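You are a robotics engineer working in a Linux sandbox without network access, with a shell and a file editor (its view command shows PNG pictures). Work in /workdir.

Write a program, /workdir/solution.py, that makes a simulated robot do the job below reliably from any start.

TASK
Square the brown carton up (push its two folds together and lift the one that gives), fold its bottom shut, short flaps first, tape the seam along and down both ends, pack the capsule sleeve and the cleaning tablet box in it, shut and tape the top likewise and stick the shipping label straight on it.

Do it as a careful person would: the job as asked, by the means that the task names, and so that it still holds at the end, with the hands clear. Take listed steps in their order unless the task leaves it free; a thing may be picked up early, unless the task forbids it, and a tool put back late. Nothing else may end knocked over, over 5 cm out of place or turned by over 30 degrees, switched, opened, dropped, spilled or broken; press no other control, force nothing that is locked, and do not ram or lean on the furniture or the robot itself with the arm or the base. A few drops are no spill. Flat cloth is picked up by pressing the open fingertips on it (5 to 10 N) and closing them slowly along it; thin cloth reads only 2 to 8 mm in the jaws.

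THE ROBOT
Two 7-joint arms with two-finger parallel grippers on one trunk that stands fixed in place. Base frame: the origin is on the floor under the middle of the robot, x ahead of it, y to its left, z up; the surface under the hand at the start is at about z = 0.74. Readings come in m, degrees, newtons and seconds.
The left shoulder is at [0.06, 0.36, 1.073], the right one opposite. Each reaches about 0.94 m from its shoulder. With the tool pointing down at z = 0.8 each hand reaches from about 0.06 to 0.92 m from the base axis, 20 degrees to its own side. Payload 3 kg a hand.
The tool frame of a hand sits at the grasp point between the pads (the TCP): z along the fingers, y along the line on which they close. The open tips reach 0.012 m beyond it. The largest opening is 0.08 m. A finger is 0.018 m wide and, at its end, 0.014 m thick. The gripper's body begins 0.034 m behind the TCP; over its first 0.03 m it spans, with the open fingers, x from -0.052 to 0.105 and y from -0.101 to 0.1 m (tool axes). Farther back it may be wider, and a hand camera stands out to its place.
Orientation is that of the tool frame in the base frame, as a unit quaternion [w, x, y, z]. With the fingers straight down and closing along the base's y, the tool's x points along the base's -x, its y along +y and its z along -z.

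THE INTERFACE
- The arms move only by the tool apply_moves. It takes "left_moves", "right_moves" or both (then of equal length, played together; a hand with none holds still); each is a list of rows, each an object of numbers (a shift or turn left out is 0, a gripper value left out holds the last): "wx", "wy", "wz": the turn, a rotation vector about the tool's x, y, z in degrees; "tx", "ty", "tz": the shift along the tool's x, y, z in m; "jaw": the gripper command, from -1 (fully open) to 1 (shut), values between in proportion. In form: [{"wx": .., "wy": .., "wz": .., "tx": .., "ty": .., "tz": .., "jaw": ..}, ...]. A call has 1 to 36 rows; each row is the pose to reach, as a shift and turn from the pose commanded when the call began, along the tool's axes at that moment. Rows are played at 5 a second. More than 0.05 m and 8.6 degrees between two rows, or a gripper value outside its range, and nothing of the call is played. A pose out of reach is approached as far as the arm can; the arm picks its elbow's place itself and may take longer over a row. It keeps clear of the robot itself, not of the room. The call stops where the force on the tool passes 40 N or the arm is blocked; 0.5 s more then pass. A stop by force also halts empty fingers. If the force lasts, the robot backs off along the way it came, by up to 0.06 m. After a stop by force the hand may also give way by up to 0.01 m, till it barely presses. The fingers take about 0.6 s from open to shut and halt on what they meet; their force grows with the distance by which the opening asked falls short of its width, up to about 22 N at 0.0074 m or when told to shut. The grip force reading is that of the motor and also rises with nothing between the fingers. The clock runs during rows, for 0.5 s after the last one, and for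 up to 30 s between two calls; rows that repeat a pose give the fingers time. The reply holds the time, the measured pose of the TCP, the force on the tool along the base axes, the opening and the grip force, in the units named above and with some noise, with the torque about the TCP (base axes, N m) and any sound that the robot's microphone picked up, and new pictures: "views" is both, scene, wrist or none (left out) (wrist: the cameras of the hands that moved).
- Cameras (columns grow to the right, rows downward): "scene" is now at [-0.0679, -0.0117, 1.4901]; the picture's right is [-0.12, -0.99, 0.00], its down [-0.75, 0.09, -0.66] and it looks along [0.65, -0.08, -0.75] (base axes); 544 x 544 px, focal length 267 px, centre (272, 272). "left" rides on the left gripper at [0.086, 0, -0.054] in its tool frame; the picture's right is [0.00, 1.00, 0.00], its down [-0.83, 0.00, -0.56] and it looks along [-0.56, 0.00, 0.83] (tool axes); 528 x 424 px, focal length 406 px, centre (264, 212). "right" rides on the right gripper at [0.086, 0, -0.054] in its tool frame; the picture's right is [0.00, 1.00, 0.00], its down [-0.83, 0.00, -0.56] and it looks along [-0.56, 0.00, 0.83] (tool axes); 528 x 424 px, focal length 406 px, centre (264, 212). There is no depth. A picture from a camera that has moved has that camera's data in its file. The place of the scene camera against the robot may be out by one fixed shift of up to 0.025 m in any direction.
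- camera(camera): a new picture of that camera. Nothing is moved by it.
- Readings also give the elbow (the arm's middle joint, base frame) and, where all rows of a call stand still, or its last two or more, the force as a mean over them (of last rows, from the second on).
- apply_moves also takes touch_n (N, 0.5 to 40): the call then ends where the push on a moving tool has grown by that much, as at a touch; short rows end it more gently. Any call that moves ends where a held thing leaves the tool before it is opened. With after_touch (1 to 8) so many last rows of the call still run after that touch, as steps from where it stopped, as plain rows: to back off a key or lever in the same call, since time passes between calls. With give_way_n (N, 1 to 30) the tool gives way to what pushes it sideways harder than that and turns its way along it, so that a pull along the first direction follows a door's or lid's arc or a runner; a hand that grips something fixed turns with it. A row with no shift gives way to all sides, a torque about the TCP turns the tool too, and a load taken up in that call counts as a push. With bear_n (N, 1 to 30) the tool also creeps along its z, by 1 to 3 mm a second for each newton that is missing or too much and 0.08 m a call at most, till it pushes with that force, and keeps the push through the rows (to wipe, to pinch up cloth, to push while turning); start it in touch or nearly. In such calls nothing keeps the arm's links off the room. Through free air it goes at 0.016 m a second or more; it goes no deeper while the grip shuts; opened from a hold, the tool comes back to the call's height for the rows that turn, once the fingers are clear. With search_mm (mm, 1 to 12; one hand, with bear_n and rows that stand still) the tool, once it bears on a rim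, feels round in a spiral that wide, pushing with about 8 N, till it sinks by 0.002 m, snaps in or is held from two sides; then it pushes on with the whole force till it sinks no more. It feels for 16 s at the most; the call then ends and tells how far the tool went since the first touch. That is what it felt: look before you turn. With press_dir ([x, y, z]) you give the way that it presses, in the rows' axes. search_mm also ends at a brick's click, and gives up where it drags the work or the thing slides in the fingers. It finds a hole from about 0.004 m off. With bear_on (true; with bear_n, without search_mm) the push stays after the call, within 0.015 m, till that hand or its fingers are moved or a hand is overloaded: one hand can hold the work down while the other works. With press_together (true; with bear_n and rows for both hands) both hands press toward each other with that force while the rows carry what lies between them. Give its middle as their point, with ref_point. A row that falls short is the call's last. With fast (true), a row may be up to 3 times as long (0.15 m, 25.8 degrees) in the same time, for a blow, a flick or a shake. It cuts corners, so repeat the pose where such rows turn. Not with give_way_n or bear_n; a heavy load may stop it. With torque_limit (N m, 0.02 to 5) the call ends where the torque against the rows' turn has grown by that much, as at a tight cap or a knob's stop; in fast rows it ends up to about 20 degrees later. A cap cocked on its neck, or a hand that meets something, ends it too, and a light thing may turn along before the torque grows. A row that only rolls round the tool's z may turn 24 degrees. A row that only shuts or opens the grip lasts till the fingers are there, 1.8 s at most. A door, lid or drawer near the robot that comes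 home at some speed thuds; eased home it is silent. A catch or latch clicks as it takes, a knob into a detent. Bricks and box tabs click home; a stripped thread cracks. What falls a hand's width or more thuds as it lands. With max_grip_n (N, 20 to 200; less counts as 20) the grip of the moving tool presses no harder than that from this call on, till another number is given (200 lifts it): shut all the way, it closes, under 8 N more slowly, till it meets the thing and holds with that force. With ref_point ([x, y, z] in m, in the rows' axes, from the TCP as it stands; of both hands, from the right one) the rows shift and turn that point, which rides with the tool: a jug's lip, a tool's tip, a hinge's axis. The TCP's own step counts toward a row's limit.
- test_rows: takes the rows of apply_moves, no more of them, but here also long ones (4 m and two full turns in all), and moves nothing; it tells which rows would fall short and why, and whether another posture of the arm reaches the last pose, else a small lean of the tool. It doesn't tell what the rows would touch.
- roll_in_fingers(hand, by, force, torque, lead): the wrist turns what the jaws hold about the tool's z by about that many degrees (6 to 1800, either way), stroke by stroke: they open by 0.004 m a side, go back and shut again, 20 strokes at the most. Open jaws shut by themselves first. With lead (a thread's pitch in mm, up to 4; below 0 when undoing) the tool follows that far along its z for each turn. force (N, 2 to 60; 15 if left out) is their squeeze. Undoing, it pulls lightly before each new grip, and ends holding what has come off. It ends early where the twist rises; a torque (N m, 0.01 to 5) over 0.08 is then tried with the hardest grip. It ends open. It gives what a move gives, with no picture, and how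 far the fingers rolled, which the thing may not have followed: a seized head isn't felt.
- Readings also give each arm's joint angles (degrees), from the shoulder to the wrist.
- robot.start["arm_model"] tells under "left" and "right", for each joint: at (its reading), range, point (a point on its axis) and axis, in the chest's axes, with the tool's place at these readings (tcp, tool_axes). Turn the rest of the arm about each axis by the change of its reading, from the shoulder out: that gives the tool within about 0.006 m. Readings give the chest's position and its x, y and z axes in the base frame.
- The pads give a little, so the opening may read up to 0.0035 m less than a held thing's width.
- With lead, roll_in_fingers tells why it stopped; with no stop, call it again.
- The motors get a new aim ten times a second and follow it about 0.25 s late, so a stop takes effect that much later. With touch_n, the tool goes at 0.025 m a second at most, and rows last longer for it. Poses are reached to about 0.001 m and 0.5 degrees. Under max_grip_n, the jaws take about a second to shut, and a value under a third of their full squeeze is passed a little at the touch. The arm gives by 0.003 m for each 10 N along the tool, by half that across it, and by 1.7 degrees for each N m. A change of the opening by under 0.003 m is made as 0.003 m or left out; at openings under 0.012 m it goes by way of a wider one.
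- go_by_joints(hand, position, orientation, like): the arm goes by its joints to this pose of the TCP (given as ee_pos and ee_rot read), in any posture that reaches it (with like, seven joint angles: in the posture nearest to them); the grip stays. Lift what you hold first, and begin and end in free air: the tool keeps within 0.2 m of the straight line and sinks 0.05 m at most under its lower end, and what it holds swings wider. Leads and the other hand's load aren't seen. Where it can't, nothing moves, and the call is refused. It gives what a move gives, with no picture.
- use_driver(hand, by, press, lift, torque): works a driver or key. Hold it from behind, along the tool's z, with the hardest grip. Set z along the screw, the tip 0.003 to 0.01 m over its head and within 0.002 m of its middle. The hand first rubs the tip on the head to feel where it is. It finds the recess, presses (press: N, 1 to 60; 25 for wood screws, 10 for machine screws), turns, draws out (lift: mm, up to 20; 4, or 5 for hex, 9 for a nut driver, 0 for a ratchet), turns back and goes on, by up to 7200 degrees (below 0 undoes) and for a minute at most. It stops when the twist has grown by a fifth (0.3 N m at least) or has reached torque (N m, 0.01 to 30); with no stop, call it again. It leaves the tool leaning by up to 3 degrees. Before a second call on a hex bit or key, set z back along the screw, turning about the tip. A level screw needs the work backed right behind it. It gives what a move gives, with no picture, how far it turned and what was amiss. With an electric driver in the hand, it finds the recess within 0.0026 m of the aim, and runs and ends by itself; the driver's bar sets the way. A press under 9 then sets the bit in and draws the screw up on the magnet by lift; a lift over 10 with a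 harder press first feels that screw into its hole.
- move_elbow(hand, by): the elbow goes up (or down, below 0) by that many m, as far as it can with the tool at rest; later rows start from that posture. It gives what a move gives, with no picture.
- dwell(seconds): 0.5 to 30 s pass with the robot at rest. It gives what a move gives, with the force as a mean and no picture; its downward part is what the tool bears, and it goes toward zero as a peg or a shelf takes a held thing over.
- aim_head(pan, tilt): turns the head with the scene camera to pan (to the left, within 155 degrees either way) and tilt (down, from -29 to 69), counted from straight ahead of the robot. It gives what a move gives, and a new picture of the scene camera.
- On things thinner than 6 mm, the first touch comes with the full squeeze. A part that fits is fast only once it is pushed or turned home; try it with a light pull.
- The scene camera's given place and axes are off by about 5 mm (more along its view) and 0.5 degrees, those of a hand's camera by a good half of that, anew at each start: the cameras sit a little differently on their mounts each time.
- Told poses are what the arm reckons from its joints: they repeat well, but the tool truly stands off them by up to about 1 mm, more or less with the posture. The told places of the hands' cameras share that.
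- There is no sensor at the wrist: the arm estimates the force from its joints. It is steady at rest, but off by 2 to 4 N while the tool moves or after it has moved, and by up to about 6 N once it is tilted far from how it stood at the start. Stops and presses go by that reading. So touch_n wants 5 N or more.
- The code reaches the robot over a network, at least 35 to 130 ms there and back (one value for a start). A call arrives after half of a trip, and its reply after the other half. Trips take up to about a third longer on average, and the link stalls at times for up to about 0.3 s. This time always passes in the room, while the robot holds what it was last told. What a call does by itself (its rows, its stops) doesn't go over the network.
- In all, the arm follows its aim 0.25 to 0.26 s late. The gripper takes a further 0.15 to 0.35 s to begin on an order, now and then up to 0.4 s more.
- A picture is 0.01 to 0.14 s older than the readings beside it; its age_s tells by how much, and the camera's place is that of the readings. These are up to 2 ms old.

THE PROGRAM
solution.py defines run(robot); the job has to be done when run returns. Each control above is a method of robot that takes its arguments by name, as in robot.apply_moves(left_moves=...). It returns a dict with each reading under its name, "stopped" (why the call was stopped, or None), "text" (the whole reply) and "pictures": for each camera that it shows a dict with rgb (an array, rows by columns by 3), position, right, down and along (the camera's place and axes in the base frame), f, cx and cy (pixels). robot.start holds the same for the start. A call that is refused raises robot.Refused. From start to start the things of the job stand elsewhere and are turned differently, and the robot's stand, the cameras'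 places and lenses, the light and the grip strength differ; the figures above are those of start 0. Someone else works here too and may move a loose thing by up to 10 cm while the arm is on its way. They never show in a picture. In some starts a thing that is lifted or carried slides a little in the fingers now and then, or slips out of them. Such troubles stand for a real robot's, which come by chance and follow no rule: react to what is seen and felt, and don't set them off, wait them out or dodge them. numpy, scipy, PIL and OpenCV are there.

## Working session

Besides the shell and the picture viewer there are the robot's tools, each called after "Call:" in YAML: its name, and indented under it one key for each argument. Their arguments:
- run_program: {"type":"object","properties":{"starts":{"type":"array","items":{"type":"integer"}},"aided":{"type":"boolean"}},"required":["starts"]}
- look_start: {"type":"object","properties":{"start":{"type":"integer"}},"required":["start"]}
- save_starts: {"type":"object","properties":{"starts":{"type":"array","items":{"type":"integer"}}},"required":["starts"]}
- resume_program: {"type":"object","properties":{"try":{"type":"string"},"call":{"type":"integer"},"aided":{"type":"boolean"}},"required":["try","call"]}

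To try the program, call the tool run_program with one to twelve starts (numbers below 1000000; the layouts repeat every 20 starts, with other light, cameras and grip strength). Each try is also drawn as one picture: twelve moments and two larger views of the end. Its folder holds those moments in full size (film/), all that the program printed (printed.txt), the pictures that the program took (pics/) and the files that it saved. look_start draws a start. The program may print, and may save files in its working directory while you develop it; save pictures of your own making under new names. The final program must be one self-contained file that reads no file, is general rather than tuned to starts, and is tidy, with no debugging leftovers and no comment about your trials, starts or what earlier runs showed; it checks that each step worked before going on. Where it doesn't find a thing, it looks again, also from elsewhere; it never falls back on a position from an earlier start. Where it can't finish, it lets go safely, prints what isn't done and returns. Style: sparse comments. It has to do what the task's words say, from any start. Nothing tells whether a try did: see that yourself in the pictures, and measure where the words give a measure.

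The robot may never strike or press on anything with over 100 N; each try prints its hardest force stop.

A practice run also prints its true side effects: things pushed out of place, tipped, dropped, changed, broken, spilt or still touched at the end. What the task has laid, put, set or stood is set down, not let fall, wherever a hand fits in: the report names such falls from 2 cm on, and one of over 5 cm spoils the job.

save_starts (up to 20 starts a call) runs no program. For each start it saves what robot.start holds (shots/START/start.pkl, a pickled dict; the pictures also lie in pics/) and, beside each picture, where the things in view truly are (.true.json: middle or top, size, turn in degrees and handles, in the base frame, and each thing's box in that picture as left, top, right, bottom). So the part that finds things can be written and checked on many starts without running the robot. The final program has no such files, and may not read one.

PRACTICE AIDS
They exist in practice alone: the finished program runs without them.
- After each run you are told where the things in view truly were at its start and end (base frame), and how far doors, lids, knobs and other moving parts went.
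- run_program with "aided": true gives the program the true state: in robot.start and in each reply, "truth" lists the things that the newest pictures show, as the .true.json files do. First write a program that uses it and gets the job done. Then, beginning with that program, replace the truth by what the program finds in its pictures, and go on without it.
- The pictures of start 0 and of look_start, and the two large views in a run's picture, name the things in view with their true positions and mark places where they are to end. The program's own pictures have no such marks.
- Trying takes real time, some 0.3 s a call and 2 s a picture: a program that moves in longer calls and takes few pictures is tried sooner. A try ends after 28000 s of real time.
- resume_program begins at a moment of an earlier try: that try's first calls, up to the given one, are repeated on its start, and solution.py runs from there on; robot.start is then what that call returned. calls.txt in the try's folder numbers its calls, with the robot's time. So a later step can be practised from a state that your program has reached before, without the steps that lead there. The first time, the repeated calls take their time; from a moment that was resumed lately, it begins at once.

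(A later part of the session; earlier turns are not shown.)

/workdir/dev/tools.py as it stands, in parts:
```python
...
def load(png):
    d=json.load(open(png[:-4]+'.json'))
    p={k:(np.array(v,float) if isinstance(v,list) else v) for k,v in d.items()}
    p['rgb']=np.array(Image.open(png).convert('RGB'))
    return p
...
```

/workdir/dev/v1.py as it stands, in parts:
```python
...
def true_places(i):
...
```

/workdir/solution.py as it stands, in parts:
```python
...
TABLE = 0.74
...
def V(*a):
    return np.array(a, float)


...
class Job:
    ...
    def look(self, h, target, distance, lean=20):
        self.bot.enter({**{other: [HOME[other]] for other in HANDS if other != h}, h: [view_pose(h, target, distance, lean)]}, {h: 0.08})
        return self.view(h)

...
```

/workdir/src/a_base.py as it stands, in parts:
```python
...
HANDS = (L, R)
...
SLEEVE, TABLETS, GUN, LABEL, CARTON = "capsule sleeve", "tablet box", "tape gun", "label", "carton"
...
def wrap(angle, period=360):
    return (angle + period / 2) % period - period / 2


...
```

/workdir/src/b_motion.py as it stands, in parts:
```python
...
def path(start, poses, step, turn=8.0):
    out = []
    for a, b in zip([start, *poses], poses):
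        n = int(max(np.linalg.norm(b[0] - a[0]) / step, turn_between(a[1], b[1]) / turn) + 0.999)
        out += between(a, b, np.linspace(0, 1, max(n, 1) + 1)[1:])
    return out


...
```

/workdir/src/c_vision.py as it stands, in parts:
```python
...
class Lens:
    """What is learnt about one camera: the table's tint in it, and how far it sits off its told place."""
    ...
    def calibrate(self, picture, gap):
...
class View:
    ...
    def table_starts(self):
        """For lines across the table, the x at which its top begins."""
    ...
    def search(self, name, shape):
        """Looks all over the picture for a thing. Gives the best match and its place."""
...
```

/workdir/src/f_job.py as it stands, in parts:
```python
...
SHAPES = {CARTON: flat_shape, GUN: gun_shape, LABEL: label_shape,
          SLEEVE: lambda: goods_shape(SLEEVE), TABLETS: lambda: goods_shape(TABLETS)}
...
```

View /tmp/m.png

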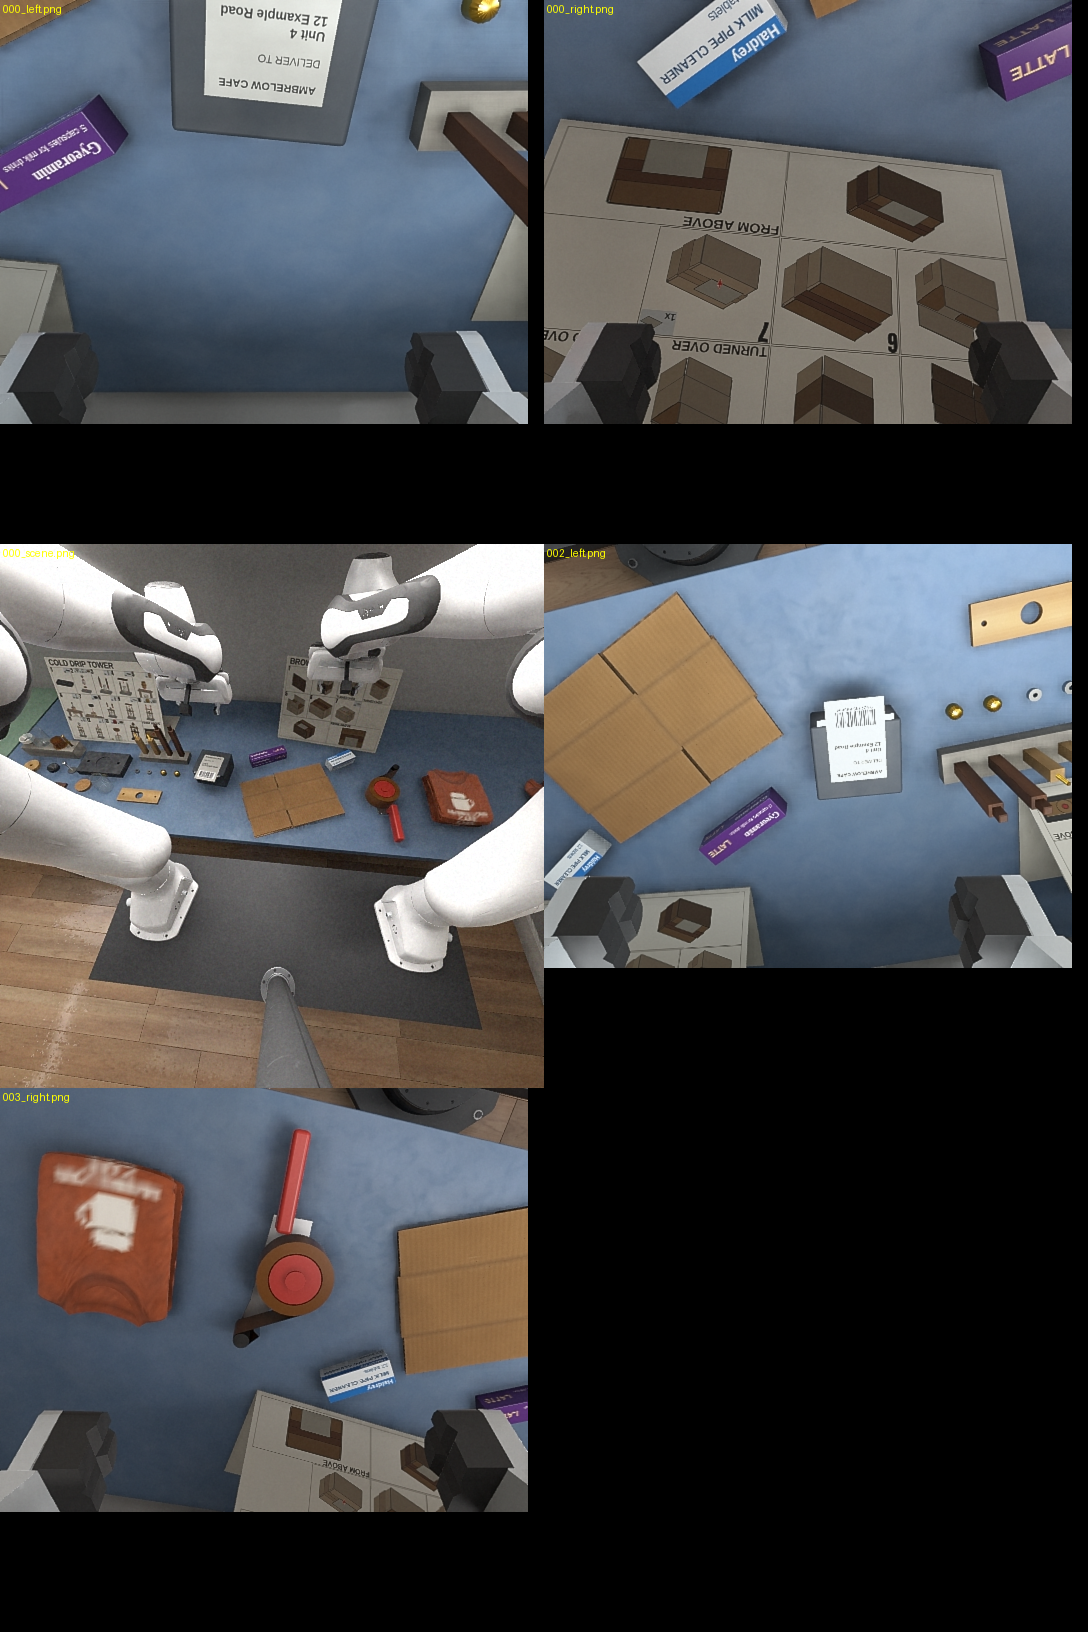

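Call:
run_program:
  starts: [0,2,3,4,5,6,7,8,9,10]
  aided: true

```text
start 0: the program ran to its end; ended at 6 s after 5 calls; force stops 0; side effects: none; picture: runs/077_start0/film.png
truly, at the start (base frame, m): brown carton middle [0.43, -0.103, 0.742], turned -95.0 degrees; capsule sleeve middle [0.685, -0.079, 0.76], turned 74.0 degrees; brown carton inside top [0.386, -0.099, 0.813], turned -95.0 degrees; cleaning tablet box middle [0.661, -0.278, 0.757], turned -146.0 degrees; shipping label middle [0.53, 0.156, 0.815], turned -104.0 degrees; red tape gun middle [0.567, -0.469, 0.769], turned -1.0 degrees; label feeder middle [0.555, 0.15, 0.777], turned -104.0 degrees; brown carton back top flap middle [0.504, -0.249, 0.751], turned to 0.0 degrees (shut 90.0, open 0.0); brown carton left wall middle [0.433, -0.073, 0.748], turned to 2.0 degrees (shut 90.0, open 0.0); brown carton left top flap middle [0.515, -0.08, 0.748], turned to 0.0 degrees (shut 90.0, open 0.0); brown carton back wall middle [0.418, -0.242, 0.751], turned to 178.0 degrees (shut 90.0, open 0.0); brown carton left bottom flap middle [0.351, -0.066, 0.748], turned to 0.0 degrees (shut 90.0, open 0.0); brown carton front top flap middle [0.516, -0.11, 0.742], turned to 0.0 degrees (shut 90.0, open 0.0); leaflet middle [0.856, -0.213, 0.873], turned -89.0 degrees; brown carton front bottom flap middle [0.344, -0.095, 0.742], turned to 0.0 degrees (shut 90.0, open 0.0); long dark post middle [0.615, 0.355, 0.832], turned -90.0 degrees
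truly, at the end (base frame, m): brown carton middle [0.43, -0.103, 0.742], turned -95.0 degrees; capsule sleeve middle [0.685, -0.079, 0.76], turned 74.0 degrees; brown carton inside top [0.386, -0.099, 0.813], turned -95.0 degrees; cleaning tablet box middle [0.661, -0.278, 0.757], turned -146.0 degrees; shipping label middle [0.53, 0.156, 0.815], turned -104.0 degrees; label feeder middle [0.555, 0.15, 0.777], turned -104.0 degrees
truly, parts that move: brown carton back top flap turns from 90 (shut) to 0 (open) degrees: 0 at the start, 0 to 0 on the way, 0 at the end; brown carton left wall turns from 90 (shut) to 0 (open) degrees: 2 at the start, 2 to 2 on the way, 2 at the end; brown carton left top flap turns from 90 (shut) to 0 (open) degrees: 0 at the start, 0 to 0 on the way, 0 at the end; brown carton back wall turns from 90 (shut) to 0 (open) degrees: 178 at the start, 178 to 178 on the way, 178 at the end; brown carton left bottom flap turns from 90 (shut) to 0 (open) degrees: 0 at the start, 0 to 0 on the way, 0 at the end; brown carton front top flap turns from 90 (shut) to 0 (open) degrees: 0 at the start, 0 to 0 on the way, 0 at the end; brown carton front bottom flap turns from 90 (shut) to 0 (open) degrees: 0 at the start, 0 to 0 on the way, 0 at the end
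0 look the table over t0 c0
  edge 0.282 bench [ 0.42 -0.17  4.  ] flat [ 0.43  -0.165  5.   ]

start 2: the program ran to its end; ended at 3 s after 3 calls; force stops 0; side effects: none; picture: runs/077_start2/film.png
truly, at the start (base frame, m): capsule sleeve middle [0.585, -0.047, 0.76], turned -64.0 degrees; brown carton inside top [0.354, -0.203, 0.813], turned -83.0 degrees; cleaning tablet box middle [0.607, -0.3, 0.757], turned 63.0 degrees; shipping label middle [0.427, 0.176, 0.815], turned -120.0 degrees; red tape gun middle [0.455, -0.5, 0.769], turned -1.0 degrees; brown carton back top flap middle [0.501, -0.326, 0.751], turned to 0.0 degrees (shut 90.0, open 0.0); brown carton back wall middle [0.416, -0.337, 0.751], turned to 178.0 degrees (shut 90.0, open 0.0); brown carton back bottom flap middle [0.33, -0.347, 0.751], turned to 0.0 degrees (shut 90.0, open 0.0); label feeder middle [0.449, 0.163, 0.777], turned -120.0 degrees; brown carton front top flap middle [0.484, -0.187, 0.742], turned to 0.0 degrees (shut 90.0, open 0.0); brown carton left top flap middle [0.477, -0.158, 0.748], turned to 0.0 degrees (shut 90.0, open 0.0); brown carton left wall middle [0.395, -0.168, 0.748], turned to 2.0 degrees (shut 90.0, open 0.0); brown carton front bottom flap middle [0.313, -0.208, 0.742], turned to 0.0 degrees (shut 90.0, open 0.0); brown carton left bottom flap middle [0.313, -0.178, 0.748], turned to 0.0 degrees (shut 90.0, open 0.0); long dark post middle [0.565, 0.305, 0.832], turned -90.0 degrees; folded orange t-shirt middle [0.471, -0.735, 0.791], turned -90.0 degrees
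truly, at the end (base frame, m): brown carton middle [0.399, -0.198, 0.742], turned -83.0 degrees; capsule sleeve middle [0.585, -0.047, 0.76], turned -64.0 degrees; brown carton inside top [0.354, -0.203, 0.813], turned -83.0 degrees; cleaning tablet box middle [0.607, -0.3, 0.757], turned 63.0 degrees; shipping label middle [0.427, 0.176, 0.815], turned -120.0 degrees
truly, parts that move: brown carton back top flap turns from 90 (shut) to 0 (open) degrees: 0 at the start, 0 to 0 on the way, 0 at the end; brown carton back wall turns from 90 (shut) to 0 (open) degrees: 178 at the start, 178 to 178 on the way, 178 at the end; brown carton back bottom flap turns from 90 (shut) to 0 (open) degrees: 0 at the start, 0 to 0 on the way, 0 at the end; brown carton front top flap turns from 90 (shut) to 0 (open) degrees: 0 at the start, 0 to 0 on the way, 0 at the end; brown carton left top flap turns from 90 (shut) to 0 (open) degrees: 0 at the start, 0 to 0 on the way, 0 at the end; brown carton left wall turns from 90 (shut) to 0 (open) degrees: 2 at the start, 2 to 2 on the way, 2 at the end; brown carton front bottom flap turns from 90 (shut) to 0 (open) degrees: 0 at the start, 0 to 0 on the way, 0 at the end; brown carton left bottom flap turns from 90 (shut) to 0 (open) degrees: 0 at the start, 0 to 0 on the way, 0 at the end
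0 look the table over t0 c0
  edge 0.234 bench [ 0.45 -0.17 -2.  ] flat [ 0.475 -0.18  20.   ]

start 3: the program ran to its end; ended at 3 s after 3 calls; force stops 0; side effects: none; picture: runs/077_start3/film.png
truly, at the start (base frame, m): brown carton middle [0.47, 0.075, 0.742], turned -117.0 degrees; capsule sleeve middle [0.656, 0.066, 0.76], turned 103.0 degrees; brown carton inside top [0.43, 0.095, 0.813], turned -117.0 degrees; cleaning tablet box middle [0.574, -0.223, 0.757], turned -79.0 degrees; shipping label middle [0.632, 0.252, 0.815], turned -71.0 degrees; label feeder middle [0.657, 0.261, 0.777], turned -71.0 degrees; long dark post middle [0.615, 0.455, 0.832], turned -90.0 degrees; leaflet middle [0.825, -0.147, 0.873], turned -86.0 degrees; brown carton left wall middle [0.483, 0.102, 0.748], turned to 2.0 degrees (shut 90.0, open 0.0); brown carton left bottom flap middle [0.41, 0.139, 0.748], turned to 0.0 degrees (shut 90.0, open 0.0); long dark post middle [0.615, 0.505, 0.832], turned -90.0 degrees; brown carton left top flap middle [0.557, 0.065, 0.748], turned to 0.0 degrees (shut 90.0, open 0.0); brown carton front bottom flap middle [0.393, 0.114, 0.742], turned to 0.0 degrees (shut 90.0, open 0.0); brass thumb nut middle [0.535, 0.46, 0.75], turned -90.0 degrees; brown carton back top flap middle [0.484, -0.089, 0.751], turned to 0.0 degrees (shut 90.0, open 0.0); brown carton front top flap middle [0.547, 0.036, 0.742], turned to 0.0 degrees (shut 90.0, open 0.0)
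truly, at the end (base frame, m): capsule sleeve middle [0.656, 0.066, 0.76], turned 103.0 degrees; brown carton inside top [0.43, 0.095, 0.813], turned -117.0 degrees; cleaning tablet box middle [0.574, -0.223, 0.757], turned -79.0 degrees; shipping label middle [0.632, 0.252, 0.815], turned -71.0 degrees
truly, parts that move: brown carton left wall turns from 90 (shut) to 0 (open) degrees: 2 at the start, 2 to 2 on the way, 2 at the end; brown carton left bottom flap turns from 90 (shut) to 0 (open) degrees: 0 at the start, 0 to 0 on the way, 0 at the end; brown carton left top flap turns from 90 (shut) to 0 (open) degrees: 0 at the start, 0 to 0 on the way, 0 at the end; brown carton front bottom flap turns from 90 (shut) to 0 (open) degrees: 0 at the start, 0 to 0 on the way, 0 at the end; brown carton back top flap turns from 90 (shut) to 0 (open) degrees: 0 at the start, 0 to 0 on the way, 0 at the end; brown carton front top flap turns from 90 (shut) to 0 (open) degrees: 0 at the start, 0 to 0 on the way, 0 at the end
0 look the table over t0 c0
  edge 0.284 bench [ 0.42 -0.07 -5.  ] flat [0.43 0.03 0.  ]

start 4: the program ran to its end; ended at 14 s after 12 calls; force stops 0; side effects: none; picture: runs/077_start4/film.png
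truly, at the start (base frame, m): capsule sleeve middle [0.433, 0.242, 0.76], turned 18.0 degrees; brown carton inside top [0.365, -0.022, 0.813], turned -75.0 degrees; cleaning tablet box middle [0.658, -0.224, 0.757], turned -37.0 degrees; shipping label middle [0.601, 0.171, 0.815], turned -115.0 degrees; long dark post middle [0.615, 0.455, 0.832], turned -90.0 degrees; label feeder middle [0.624, 0.16, 0.777], turned -115.0 degrees; long dark post middle [0.615, 0.505, 0.832], turned -90.0 degrees; brass thumb nut middle [0.535, 0.46, 0.75], turned -90.0 degrees; short pale post middle [0.615, 0.555, 0.818], turned -90.0 degrees; brown carton back top flap middle [0.528, -0.122, 0.751], turned to 0.0 degrees (shut 90.0, open 0.0); brown carton back wall middle [0.445, -0.145, 0.751], turned to 178.0 degrees (shut 90.0, open 0.0); brass thumb nut middle [0.535, 0.515, 0.75], turned -90.0 degrees; post rack middle [0.615, 0.53, 0.758], turned -90.0 degrees; brown carton left top flap middle [0.48, 0.041, 0.748], turned to 0.0 degrees (shut 90.0, open 0.0); red tape gun middle [0.567, -0.374, 0.769], turned -3.0 degrees; brown carton back bottom flap middle [0.361, -0.168, 0.751], turned to 0.0 degrees (shut 90.0, open 0.0)
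truly, at the end (base frame, m): brown carton middle [0.408, -0.01, 0.742], turned -75.0 degrees; capsule sleeve middle [0.433, 0.242, 0.76], turned 18.0 degrees; brown carton inside top [0.365, -0.022, 0.813], turned -75.0 degrees; cleaning tablet box middle [0.658, -0.224, 0.757], turned -37.0 degrees; shipping label middle [0.601, 0.171, 0.815], turned -115.0 degrees; brown carton back top flap middle [0.528, -0.122, 0.751], turned to 0.0 degrees (shut 90.0, open 0.0); brown carton back wall middle [0.445, -0.145, 0.751], turned to 178.0 degrees (shut 90.0, open 0.0)
truly, parts that move: brown carton back top flap turns from 90 (shut) to 0 (open) degrees: 0 at the start, 0 to 0 on the way, 0 at the end; brown carton back wall turns from 90 (shut) to 0 (open) degrees: 178 at the start, 178 to 178 on the way, 178 at the end; brown carton left top flap turns from 90 (shut) to 0 (open) degrees: 0 at the start, 0 to 0 on the way, 0 at the end; brown carton back bottom flap turns from 90 (shut) to 0 (open) degrees: 0 at the start, 0 to 0 on the way, 0 at the end; brown carton left wall turns from 90 (shut) to 0 (open) degrees: 2 at the start, 2 to 2 on the way, 2 at the end; brown carton left bottom flap turns from 90 (shut) to 0 (open) degrees: 0 at the start, 0 to 0 on the way, 0 at the end; brown carton right wall turns from 90 (shut) to 0 (open) degrees: 2 at the start, 2 to 2 on the way, 2 at the end
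0 look the table over t0 c0
FAILED [1195, 824, 775] ['survey', 'search'] the capsule sleeve wasn't found
[(array([0.35, 0.27, 1.25]), [8.9, -36.6, 5.1, 124.6, 3.3, 103.9, 1.2]), (array([ 0.534, -0.114,  1.179]), [13.6, 1.7, 9.6, 99.2, 11.4, 90.1, 18.5])]

start 5: the program ran to its end; ended at 13 s after 11 calls; force stops 0; side effects: none; picture: runs/077_start5/film.png
truly, at the start (base frame, m): capsule sleeve middle [0.49, 0.011, 0.76], turned -178.0 degrees; brown carton inside top [0.38, -0.151, 0.813], turned -84.0 degrees; cleaning tablet box middle [0.643, -0.125, 0.757], turned -69.0 degrees; shipping label middle [0.685, 0.177, 0.815], turned -102.0 degrees; brown carton back top flap middle [0.524, -0.277, 0.751], turned to 0.0 degrees (shut 90.0, open 0.0); brown carton back wall middle [0.438, -0.286, 0.751], turned to 178.0 degrees (shut 90.0, open 0.0); red tape gun middle [0.494, -0.471, 0.769], turned 2.0 degrees; long dark post middle [0.615, 0.355, 0.832], turned -90.0 degrees; brown carton back bottom flap middle [0.352, -0.294, 0.751], turned to 0.0 degrees (shut 90.0, open 0.0); label feeder middle [0.711, 0.171, 0.777], turned -102.0 degrees; long dark post middle [0.615, 0.405, 0.832], turned -90.0 degrees; brown carton front top flap middle [0.51, -0.138, 0.742], turned to 0.0 degrees (shut 90.0, open 0.0); brown carton left top flap middle [0.503, -0.108, 0.748], turned to 0.0 degrees (shut 90.0, open 0.0); brown carton left wall middle [0.421, -0.116, 0.748], turned to 2.0 degrees (shut 90.0, open 0.0); brown carton front bottom flap middle [0.338, -0.155, 0.742], turned to 0.0 degrees (shut 90.0, open 0.0); short pale post middle [0.615, 0.455, 0.818], turned -90.0 degrees
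truly, at the end (base frame, m): brown carton middle [0.424, -0.146, 0.742], turned -84.0 degrees; capsule sleeve middle [0.49, 0.011, 0.76], turned -178.0 degrees; brown carton inside top [0.38, -0.151, 0.813], turned -84.0 degrees; cleaning tablet box middle [0.643, -0.125, 0.757], turned -69.0 degrees; shipping label middle [0.685, 0.177, 0.815], turned -102.0 degrees; brown carton left top flap middle [0.503, -0.108, 0.748], turned to 0.0 degrees (shut 90.0, open 0.0); brown carton front top flap middle [0.51, -0.138, 0.742], turned to 0.0 degrees (shut 90.0, open 0.0); brown carton left wall middle [0.421, -0.116, 0.748], turned to 2.0 degrees (shut 90.0, open 0.0)
truly, parts that move: brown carton back top flap turns from 90 (shut) to 0 (open) degrees: 0 at the start, 0 to 0 on the way, 0 at the end; brown carton back wall turns from 90 (shut) to 0 (open) degrees: 178 at the start, 178 to 178 on the way, 178 at the end; brown carton back bottom flap turns from 90 (shut) to 0 (open) degrees: 0 at the start, 0 to 0 on the way, 0 at the end; brown carton front top flap turns from 90 (shut) to 0 (open) degrees: 0 at the start, 0 to 0 on the way, 0 at the end; brown carton left top flap turns from 90 (shut) to 0 (open) degrees: 0 at the start, 0 to 0 on the way, 0 at the end; brown carton left wall turns from 90 (shut) to 0 (open) degrees: 2 at the start, 2 to 2 on the way, 2 at the end; brown carton front bottom flap turns from 90 (shut) to 0 (open) degrees: 0 at the start, 0 to 0 on the way, 0 at the end
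0 look the table over t0 c0
FAILED [1195, 824, 776, 779, 237, 216, 199, 179] ['survey', 'search', 'look', 'enter', 'move_all', 'play', 'take'] the arm was stopped: stopped in row 9 (right hand): the arm was blocked; the commanded pose is now the measured one
[(array([0.35, 0.27, 1.25]), [11.0, -36.5, 3.6, 124.6, 2.8, 103.7, 2.1]), (array([ 0.517, -0.139,  1.186]), [7.9, -2.6, 13.3, 103.1, 11.0, 91.0, 15.7])]

start 6: the program ran to its end; ended at 3 s after 3 calls; force stops 0; side effects: none; picture: runs/077_start6/film.png
truly, at the start (base frame, m): brown carton middle [0.398, -0.096, 0.742], turned -105.0 degrees; capsule sleeve middle [0.608, -0.056, 0.76], turned 70.0 degrees; brown carton inside top [0.355, -0.084, 0.813], turned -105.0 degrees; cleaning tablet box middle [0.575, -0.263, 0.757], turned -141.0 degrees; shipping label middle [0.416, 0.271, 0.815], turned -129.0 degrees; brown carton back top flap middle [0.444, -0.254, 0.751], turned to 0.0 degrees (shut 90.0, open 0.0); brown carton back wall middle [0.361, -0.231, 0.751], turned to 178.0 degrees (shut 90.0, open 0.0); brown carton front top flap middle [0.481, -0.119, 0.742], turned to 0.0 degrees (shut 90.0, open 0.0); label feeder middle [0.437, 0.255, 0.777], turned -129.0 degrees; brown carton left top flap middle [0.485, -0.089, 0.748], turned to 0.0 degrees (shut 90.0, open 0.0); red tape gun middle [0.584, -0.427, 0.769], turned 0.0 degrees; brown carton left wall middle [0.406, -0.067, 0.748], turned to 2.0 degrees (shut 90.0, open 0.0); long dark post middle [0.565, 0.405, 0.832], turned -90.0 degrees; brown carton back bottom flap middle [0.277, -0.208, 0.751], turned to 0.0 degrees (shut 90.0, open 0.0); brown carton front bottom flap middle [0.315, -0.073, 0.742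], turned to 0.0 degrees (shut 90.0, open 0.0); brown carton left bottom flap middle [0.326, -0.045, 0.748], turned to 0.0 degrees (shut 90.0, open 0.0)
truly, at the end (base frame, m): brown carton middle [0.398, -0.096, 0.742], turned -105.0 degrees; capsule sleeve middle [0.608, -0.056, 0.76], turned 70.0 degrees; brown carton inside top [0.355, -0.084, 0.813], turned -105.0 degrees; cleaning tablet box middle [0.575, -0.263, 0.757], turned -141.0 degrees; shipping label middle [0.416, 0.271, 0.815], turned -129.0 degrees
truly, parts that move: brown carton back top flap turns from 90 (shut) to 0 (open) degrees: 0 at the start, 0 to 0 on the way, 0 at the end; brown carton back wall turns from 90 (shut) to 0 (open) degrees: 178 at the start, 178 to 178 on the way, 178 at the end; brown carton front top flap turns from 90 (shut) to 0 (open) degrees: 0 at the start, 0 to 0 on the way, 0 at the end; brown carton left top flap turns from 90 (shut) to 0 (open) degrees: 0 at the start, 0 to 0 on the way, 0 at the end; brown carton left wall turns from 90 (shut) to 0 (open) degrees: 2 at the start, 2 to 2 on the way, 2 at the end; brown carton back bottom flap turns from 90 (shut) to 0 (open) degrees: 0 at the start, 0 to 0 on the way, 0 at the end; brown carton front bottom flap turns from 90 (shut) to 0 (open) degrees: 0 at the start, 0 to 0 on the way, 0 at the end; brown carton left bottom flap turns from 90 (shut) to 0 (open) degrees: 0 at the start, 0 to 0 on the way, 0 at the end
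0 look the table over t0 c0
  edge 0.234 bench [ 0.43 -0.13 -2.  ] flat [ 0.43  -0.135  5.   ]

start 7: the program ran to its end; ended at 3 s after 3 calls; force stops 0; side effects: none; picture: runs/077_start7/film.png
truly, at the start (base frame, m): capsule sleeve middle [0.584, 0.012, 0.76], turned -70.0 degrees; brown carton inside top [0.341, -0.098, 0.813], turned -79.0 degrees; cleaning tablet box middle [0.628, -0.201, 0.757], turned -69.0 degrees; shipping label middle [0.424, 0.202, 0.815], turned -102.0 degrees; label feeder middle [0.449, 0.197, 0.777], turned -102.0 degrees; red tape gun middle [0.443, -0.42, 0.769], turned 5.0 degrees; long dark post middle [0.565, 0.405, 0.832], turned -90.0 degrees; brown carton right top flap middle [0.499, -0.24, 0.744], turned to -0.0 degrees (shut 90.0, open 0.0); brown carton back top flap middle [0.497, -0.21, 0.751], turned to 0.0 degrees (shut 90.0, open 0.0); brown carton back wall middle [0.412, -0.227, 0.751], turned to 178.0 degrees (shut 90.0, open 0.0); long dark post middle [0.565, 0.455, 0.832], turned -90.0 degrees; brass thumb nut middle [0.485, 0.41, 0.75], turned -90.0 degrees; brown carton back bottom flap middle [0.327, -0.243, 0.751], turned to 0.0 degrees (shut 90.0, open 0.0); folded orange t-shirt middle [0.472, -0.635, 0.791], turned -90.0 degrees; brown carton left top flap middle [0.46, -0.044, 0.748], turned to 0.0 degrees (shut 90.0, open 0.0); short pale post middle [0.565, 0.505, 0.818], turned -90.0 degrees
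truly, at the end (base frame, m): brown carton middle [0.385, -0.089, 0.742], turned -79.0 degrees; capsule sleeve middle [0.584, 0.012, 0.76], turned -70.0 degrees; brown carton inside top [0.341, -0.098, 0.813], turned -79.0 degrees; cleaning tablet box middle [0.628, -0.201, 0.757], turned -69.0 degrees; shipping label middle [0.424, 0.202, 0.815], turned -102.0 degrees
truly, parts that move: brown carton right top flap turns from 90 (shut) to 0 (open) degrees: -0 at the start, -0 to -0 on the way, -0 at the end; brown carton back top flap turns from 90 (shut) to 0 (open) degrees: 0 at the start, 0 to 0 on the way, 0 at the end; brown carton back wall turns from 90 (shut) to 0 (open) degrees: 178 at the start, 178 to 178 on the way, 178 at the end; brown carton back bottom flap turns from 90 (shut) to 0 (open) degrees: 0 at the start, 0 to 0 on the way, 0 at the end; brown carton left top flap turns from 90 (shut) to 0 (open) degrees: 0 at the start, 0 to 0 on the way, 0 at the end
0 look the table over t0 c0
  edge 0.232 bench [ 0.43 -0.12 -2.  ] flat [  0.46  -0.12 -15.  ]

start 8: the program ran to its end; ended at 7 s after 5 calls; force stops 0; side effects: none; picture: runs/077_start8/film.png
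truly, at the start (base frame, m): capsule sleeve middle [0.59, 0.075, 0.76], turned 122.0 degrees; brown carton inside top [0.362, 0.036, 0.813], turned -99.0 degrees; cleaning tablet box middle [0.684, -0.082, 0.757], turned 78.0 degrees; shipping label middle [0.585, 0.302, 0.815], turned -95.0 degrees; label feeder middle [0.611, 0.3, 0.777], turned -95.0 degrees; long dark post middle [0.615, 0.505, 0.832], turned -90.0 degrees; long dark post middle [0.615, 0.555, 0.832], turned -90.0 degrees; red tape gun middle [0.546, -0.328, 0.769], turned 4.0 degrees; brass thumb nut middle [0.535, 0.51, 0.75], turned -90.0 degrees; brown carton back top flap middle [0.47, -0.122, 0.751], turned to 0.0 degrees (shut 90.0, open 0.0); short pale post middle [0.615, 0.605, 0.818], turned -90.0 degrees; brass thumb nut middle [0.535, 0.565, 0.75], turned -90.0 degrees; post rack middle [0.615, 0.58, 0.758], turned -90.0 degrees; brown carton front top flap middle [0.491, 0.016, 0.742], turned to 0.0 degrees (shut 90.0, open 0.0); leaflet middle [0.866, 0.085, 0.873], turned -97.0 degrees; brown carton left top flap middle [0.492, 0.046, 0.748], turned to 0.0 degrees (shut 90.0, open 0.0)
truly, at the end (base frame, m): capsule sleeve middle [0.59, 0.075, 0.76], turned 122.0 degrees; brown carton inside top [0.362, 0.036, 0.813], turned -99.0 degrees; cleaning tablet box middle [0.684, -0.082, 0.757], turned 78.0 degrees; shipping label middle [0.585, 0.302, 0.815], turned -95.0 degrees; brown carton left wall middle [0.411, 0.059, 0.748], turned to 2.0 degrees (shut 90.0, open 0.0); brown carton left bottom flap middle [0.329, 0.071, 0.748], turned to 0.0 degrees (shut 90.0, open 0.0); brown carton front bottom flap middle [0.321, 0.042, 0.742], turned to 0.0 degrees (shut 90.0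, open 0.0); brown carton left top flap middle [0.492, 0.046, 0.748], turned to 0.0 degrees (shut 90.0, open 0.0)
truly, parts that move: brown carton back top flap turns from 90 (shut) to 0 (open) degrees: 0 at the start, 0 to 0 on the way, 0 at the end; brown carton front top flap turns from 90 (shut) to 0 (open) degrees: 0 at the start, 0 to 0 on the way, 0 at the end; brown carton left top flap turns from 90 (shut) to 0 (open) degrees: 0 at the start, 0 to 0 on the way, 0 at the end; brown carton left wall turns from 90 (shut) to 0 (open) degrees: 2 at the start, 2 to 2 on the way, 2 at the end; brown carton left bottom flap turns from 90 (shut) to 0 (open) degrees: 0 at the start, 0 to 0 on the way, 0 at the end; brown carton front bottom flap turns from 90 (shut) to 0 (open) degrees: 0 at the start, 0 to 0 on the way, 0 at the end
0 look the table over t0 c0
  edge 0.284 bench [ 0.42 -0.05 -2.  ] flat [ 0.415 -0.015  5.   ]

start 9: the program ran to its end; ended at 3 s after 3 calls; force stops 0; side effects: none; picture: runs/077_start9/film.png
truly, at the start (base frame, m): capsule sleeve middle [0.553, -0.036, 0.76], turned -96.0 degrees; brown carton inside top [0.35, -0.05, 0.813], turned -90.0 degrees; cleaning tablet box middle [0.594, -0.161, 0.757], turned -174.0 degrees; shipping label middle [0.545, 0.21, 0.815], turned -90.0 degrees; label feeder middle [0.571, 0.21, 0.777], turned -90.0 degrees; leaflet middle [0.769, -0.12, 0.873], turned -90.0 degrees; long dark post middle [0.565, 0.405, 0.832], turned -90.0 degrees; brown carton back top flap middle [0.481, -0.19, 0.751], turned to 0.0 degrees (shut 90.0, open 0.0); long dark post middle [0.565, 0.455, 0.832], turned -90.0 degrees; red tape gun middle [0.459, -0.426, 0.769], turned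 10.0 degrees; brown carton back wall middle [0.395, -0.19, 0.751], turned to 178.0 degrees (shut 90.0, open 0.0); brown carton left top flap middle [0.477, -0.02, 0.748], turned to 0.0 degrees (shut 90.0, open 0.0); short pale post middle [0.565, 0.505, 0.818], turned -90.0 degrees; brown carton left wall middle [0.395, -0.02, 0.748], turned to 2.0 degrees (shut 90.0, open 0.0); post rack middle [0.565, 0.48, 0.758], turned -90.0 degrees; brass thumb nut middle [0.485, 0.465, 0.75], turned -90.0 degrees
truly, at the end (base frame, m): brown carton middle [0.395, -0.05, 0.742], turned -90.0 degrees; capsule sleeve middle [0.553, -0.036, 0.76], turned -96.0 degrees; brown carton inside top [0.35, -0.05, 0.813], turned -90.0 degrees; cleaning tablet box middle [0.594, -0.161, 0.757], turned -174.0 degrees; shipping label middle [0.545, 0.21, 0.815], turned -90.0 degrees
truly, parts that move: brown carton back top flap turns from 90 (shut) to 0 (open) degrees: 0 at the start, 0 to 0 on the way, 0 at the end; brown carton back wall turns from 90 (shut) to 0 (open) degrees: 178 at the start, 178 to 178 on the way, 178 at the end; brown carton left top flap turns from 90 (shut) to 0 (open) degrees: 0 at the start, 0 to 0 on the way, 0 at the end; brown carton left wall turns from 90 (shut) to 0 (open) degrees: 2 at the start, 2 to 2 on the way, 2 at the end
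0 look the table over t0 c0
  edge 0.230 bench [ 0.43 -0.11  4.  ] flat [ 0.4   -0.075  5.   ]

start 10: the program ran to its end; ended at 6 s after 5 calls; force stops 0; side effects: none; picture: runs/077_start10/film.png
truly, at the start (base frame, m): capsule sleeve middle [0.54, 0.107, 0.76], turned -180.0 degrees; brown carton inside top [0.4, -0.05, 0.813], turned -90.0 degrees; cleaning tablet box middle [0.628, -0.133, 0.757], turned -94.0 degrees; shipping label middle [0.595, 0.21, 0.815], turned -90.0 degrees; brown carton back top flap middle [0.531, -0.19, 0.751], turned to 0.0 degrees (shut 90.0, open 0.0); red tape gun middle [0.509, -0.426, 0.769], turned 10.0 degrees; label feeder middle [0.621, 0.21, 0.777], turned -90.0 degrees; long dark post middle [0.615, 0.405, 0.832], turned -90.0 degrees; brown carton back wall middle [0.445, -0.19, 0.751], turned to 178.0 degrees (shut 90.0, open 0.0); leaflet middle [0.819, -0.12, 0.873], turned -90.0 degrees; long dark post middle [0.615, 0.455, 0.832], turned -90.0 degrees; brown carton front top flap middle [0.531, -0.05, 0.742], turned to 0.0 degrees (shut 90.0, open 0.0); brown carton back bottom flap middle [0.359, -0.19, 0.751], turned to 0.0 degrees (shut 90.0, open 0.0); brass thumb nut middle [0.535, 0.41, 0.75], turned -90.0 degrees; brown carton left top flap middle [0.527, -0.02, 0.748], turned to 0.0 degrees (shut 90.0, open 0.0); short pale post middle [0.615, 0.505, 0.818], turned -90.0 degrees
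truly, at the end (base frame, m): brown carton middle [0.445, -0.05, 0.742], turned -90.0 degrees; capsule sleeve middle [0.54, 0.107, 0.76], turned -180.0 degrees; brown carton inside top [0.4, -0.05, 0.813], turned -90.0 degrees; cleaning tablet box middle [0.628, -0.133, 0.757], turned -94.0 degrees; shipping label middle [0.595, 0.21, 0.815], turned -90.0 degrees; brown carton left bottom flap middle [0.363, -0.02, 0.748], turned to 0.0 degrees (shut 90.0, open 0.0); brown carton left wall middle [0.445, -0.02, 0.748], turned to 2.0 degrees (shut 90.0, open 0.0)
truly, parts that move: brown carton back top flap turns from 90 (shut) to 0 (open) degrees: 0 at the start, 0 to 0 on the way, 0 at the end; brown carton back wall turns from 90 (shut) to 0 (open) degrees: 178 at the start, 178 to 178 on the way, 178 at the end; brown carton front top flap turns from 90 (shut) to 0 (open) degrees: 0 at the start, 0 to 0 on the way, 0 at the end; brown carton back bottom flap turns from 90 (shut) to 0 (open) degrees: 0 at the start, 0 to 0 on the way, 0 at the end; brown carton left top flap turns from 90 (shut) to 0 (open) degrees: 0 at the start, 0 to 0 on the way, 0 at the end; brown carton left bottom flap turns from 90 (shut) to 0 (open) degrees: 0 at the start, 0 to 0 on the way, 0 at the end; brown carton left wall turns from 90 (shut) to 0 (open) degrees: 2 at the start, 2 to 2 on the way, 2 at the end
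0 look the table over t0 c0
  edge 0.282 bench [ 0.435 -0.1   -2.   ] flat [ 0.446 -0.121  0.   ]
```

```bash
cd /workdir && cat runs/077_start5/calls.txt | cut -c1-200; cat runs/077_start5/pics/002_left.json | head -40 | tr -d '\n ' ; echo; cat > dev/s1.py <<'EOF'
import sys,pickle,time,glob,json; sys.path.insert(0,'/workdir/dev')
from v1 import *
for f in ('b_motion.py','d_poses.py','e_plan.py','f_job.py'): exec(open('/workdir/src/'+f).read())
for f in ('a_base.py','c_vision.py'): exec(open('/workdir/src/'+f).read())
def pic(f):
    j=json.load(open(f[:-4]+'.json')); j['rgb']=np.array(Image.open(f).convert('RGB')); return j
def surveys():
    out={}
    for d in sorted(glob.glob('/workdir/runs/07[6-9]_start*')+glob.glob('/workdir/runs/08[0-9]_start*')):
        i=int(d.split('start')[1]); fs={h:sorted(glob.glob(f'{d}/pics/*_{h}.png')) for h in HANDS}
        if all(len(v)>1 for v in fs.values()) and i not in out: out[i]={h:fs[h][1] for h in HANDS}
    return dict(sorted(out.items()))
def views_of(fs):
    P={h:pic(fs[h]) for h in HANDS}; lens={h:Lens() for h in HANDS}
    for h in HANDS: lens[h].calibrate(P[h],0.08)
    edge=float(np.percentile(sum((View(P[h],lens[h]).table_starts() for h in HANDS),[]),25))
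    return [View(P[h],lens[h],edge) for h in HANDS],edge,P
if __name__=='__main__':
    for i,fs in surveys().items():
        views,edge,P=views_of(fs); T=true_places(i%40 if i<40 else i%20); s=f'{i} '
        for name,shape in SHAPES.items():
            rs=[v.search(name,shape) for v in views]; k=int(rs[1][0]>rs[0][0]); m,p=rs[k]
            e='--' if p is None or name not in T else '%.0f %.0f %.0f'%(*(p-T[name])[:2]*1000,wrap(p[2]-T[name][2],180))
            s+=f'| {name[:3]} {"LR"[k]}{m:.2f} {e} '
        print(s)
EOF
python dev/s1.py
```

```text
1 2.7 s apply_moves
2 2.7 s camera
3 2.9 s camera
4 5.8 s apply_moves
5 5.9 s camera
6 8.0 s apply_moves
7 8.1 s camera
8 10.1 s apply_moves
9 10.2 s camera
10 12.7 s apply_moves
11 12.7 s camera
{"position":[0.2778,0.2862,1.3212],"right":[0.207,0.9783,-0.0027],"down":[0.9037,-0.1901,0.3837],"along":[0.3748,-0.0819,-0.9235],"f":405.7,"cx":264.0,"cy":212.0,"age_s":0.037}
0 | car R0.73 3 2 0 | tap R0.92 2 -1 0 | lab L0.50 1 0 1 | cap R0.73 6 1 0 | tab R0.94 3 -1 -0 
1 | car L0.73 4 -1 0 | tap R0.75 -- | lab L0.80 0 2 0 | cap L0.81 2 3 2 | tab R0.90 -1 -2 2 
2 | car R0.97 3 -0 0 | tap R0.83 3 -0 0 | lab L0.79 4 1 -0 | cap R0.90 4 3 -0 | tab R0.93 5 0 0 
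3 | car R0.74 6 4 1 | tap R0.90 -- | lab L0.77 3 -3 -2 | cap L0.90 3 -4 2 | tab R0.91 5 2 2 
4 | car L0.73 -0 0 1 | tap R0.91 -1 1 1 | lab L0.73 -1 2 0 | cap L0.19 -0 2 0 | tab R0.87 -4 -2 7 
5 | car R0.96 -1 -4 0 | tap R0.84 -1 -4 1 | lab L0.63 3 2 2 | cap L0.90 5 1 0 | tab R0.25 146 -59 -5 
6 | car R0.73 -0 -0 0 | tap R0.93 1 -3 0 | lab L0.76 4 -1 0 | cap L0.92 6 -4 0 | tab R0.94 1 -2 0 
7 | car R0.73 1 5 -0 | tap R0.73 -1 2 -0 | lab L0.81 2 -2 0 | cap R0.90 2 4 -1 | tab L0.58 39 -28 35 
8 | car R0.62 -- | tap R0.88 5 -1 1 | lab L0.74 3 1 0 | cap L0.84 6 2 1 | tab L0.50 96 -6 80 
9 | car R0.73 -1 1 0 | tap R0.83 -1 -2 0 | lab L0.75 0 2 -0 | cap L0.92 1 0 1 | tab L0.82 2 1 0 
10 | car R0.73 1 -1 0 | tap R0.86 2 -3 1 | lab L0.46 1 1 0 | cap L0.82 3 -0 0 | tab R0.89 0 -2 0 
```

```bash
cd /workdir && cat > dev/s2.py <<'EOF'
from s1 import *
S=surveys(); ims=[]
for a in sys.argv[1:]:
    i,h,name=a.split(':'); i=int(i); name={'s':SLEEVE,'t':TABLETS,'l':LABEL,'c':CARTON,'g':GUN,'p':'stripe'}[name]
    views,edge,P=views_of(S[i]); v=views['LR'.index(h)]; rgb=P[HANDS['LR'.index(h)]]['rgb'].copy()
    m=np.dstack([np.uint8(v.colours[name]*255)]*3); m[...,2]=np.maximum(m[...,2],np.uint8(v.table*120))
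    if name==TABLETS: m[...,0]=m[...,0]*(1-v.colours['stripe'])
    ims.append(np.hstack([rgb,m]))
Image.fromarray(np.vstack(ims)).save('/tmp/m.png')
EOF
cd dev && python s2.py 4:L:s 5:R:t 7:R:t 8:R:t
```

```text
(no output)
```

View /tmp/m.png

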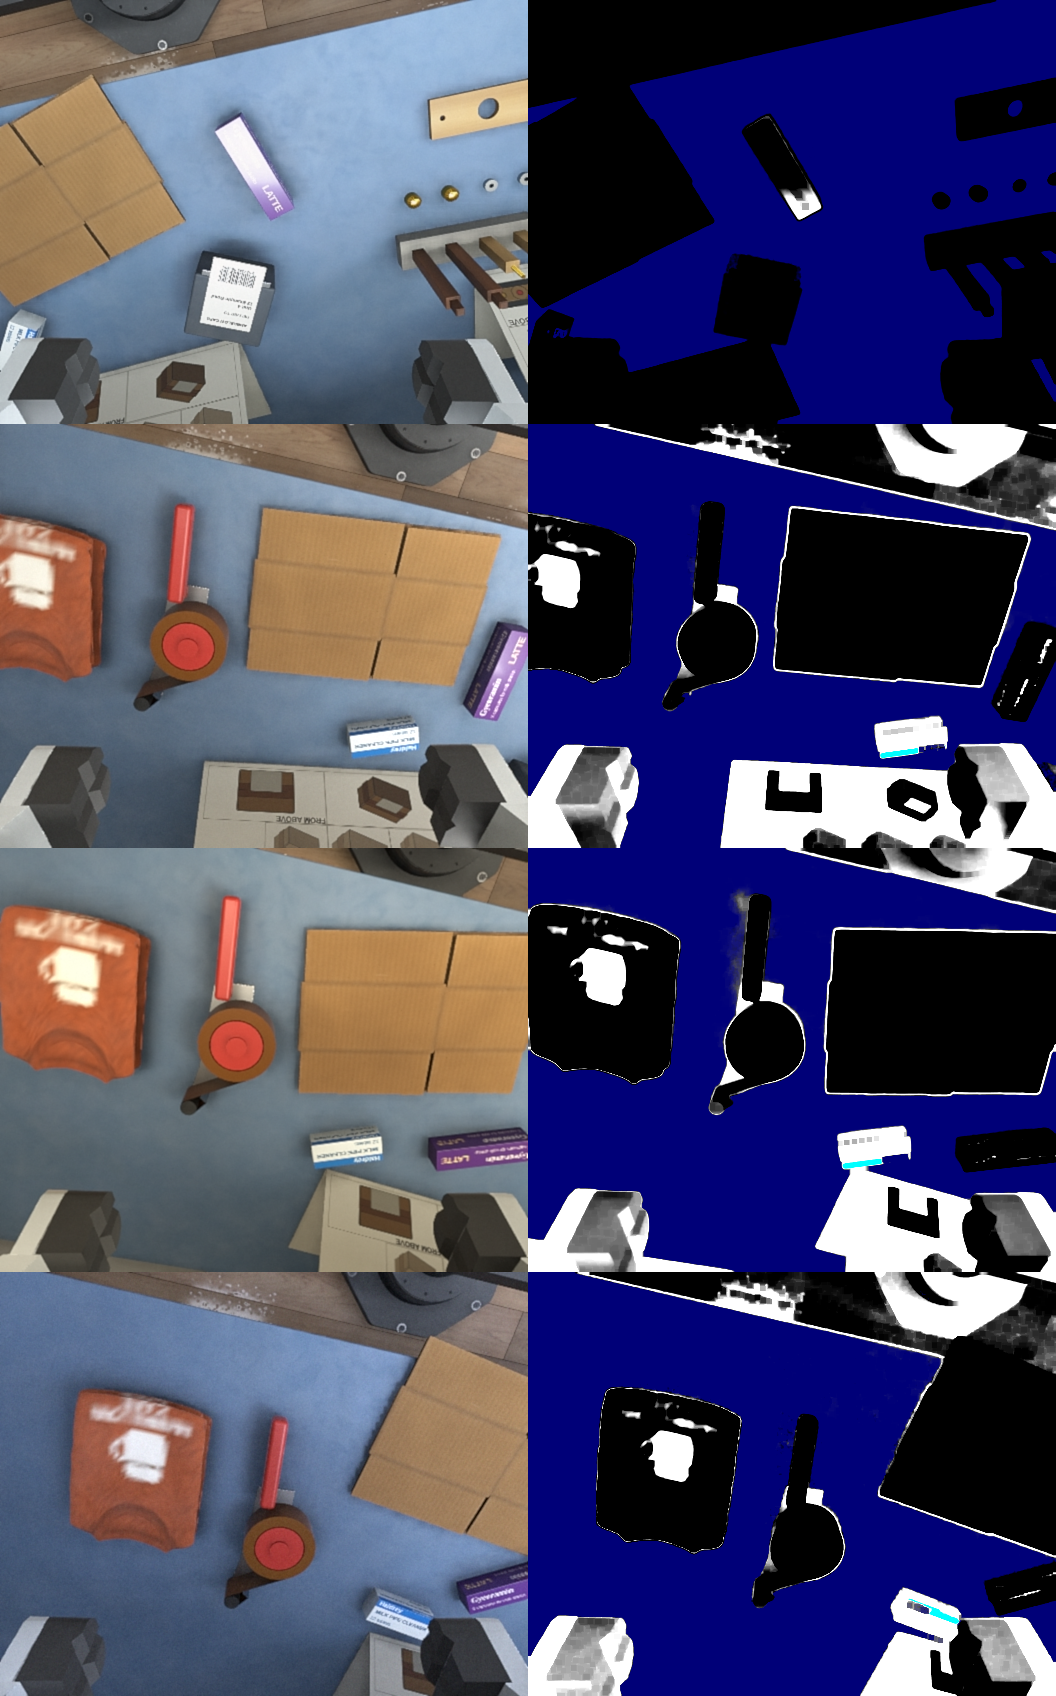

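```bash
cd /workdir && ls runs/077_start5/film runs/077_start5/pics | tr '\n' ' '; python - <<'EOF'
from PIL import Image
im=Image.open('/workdir/runs/077_start5/film.png'); print(im.size); im.resize((im.width*2//3,im.height*2//3)).save('/tmp/m.png')
EOF
```

```text
runs/077_start5/film: 00_0s.png 01_0s.png 02_6s.png 03_6s.png 04_6s.png 05_13s.png 06_13s.png 07_13s.png 08_13s.png 09_13s.png 10_13s.png 11_13s.png  runs/077_start5/pics: 000_left.json 000_left.png 000_right.json 000_right.png 000_scene.json 000_scene.png 002_left.json 002_left.png 003_right.json 003_right.png 006_left.json 006_left.png 008_right.json 008_right.png 010_left.json 010_left.png 013_scene.json 013_scene.png (1280, 1000)
```

View /tmp/m.png

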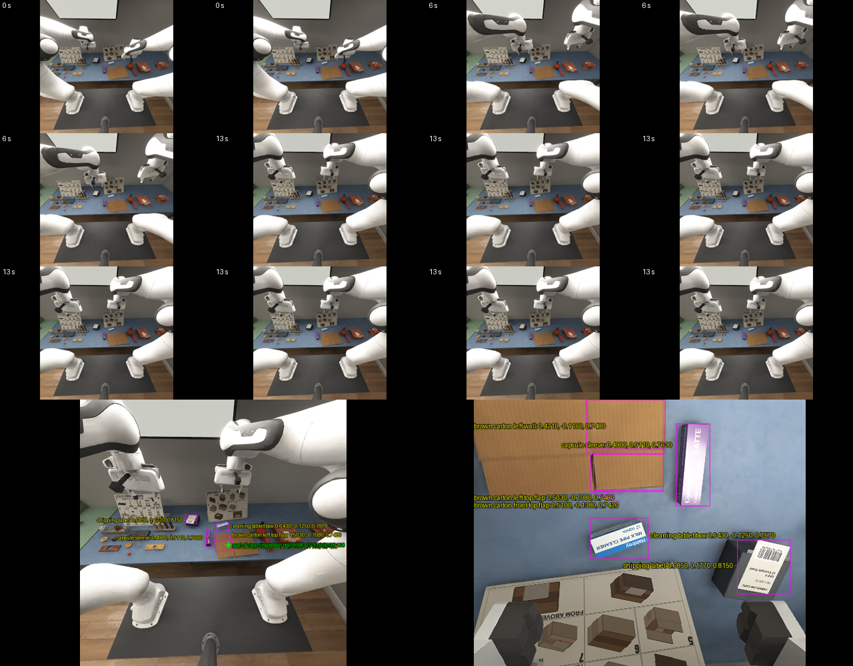

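```bash
cd /workdir && cat > x.sh <<'EOF'
#!/bin/bash
# x.sh file : src + experiment file (defines run)
cat /workdir/src/[a-f]_*.py $1 > /workdir/solution.py && python -m py_compile /workdir/solution.py
EOF
chmod +x x.sh; cat > /tmp/e.py <<'EOF'
def run(robot):
    job = Job(robot); bot = job.bot
    try:
        job.look(R, V(0.65, -0.05, TABLE), 0.55)
    except Failed as e:
        print(e)
    print(bot.last["text"][:900])
EOF
./x.sh /tmp/e.py
```

```text
(no output)
```

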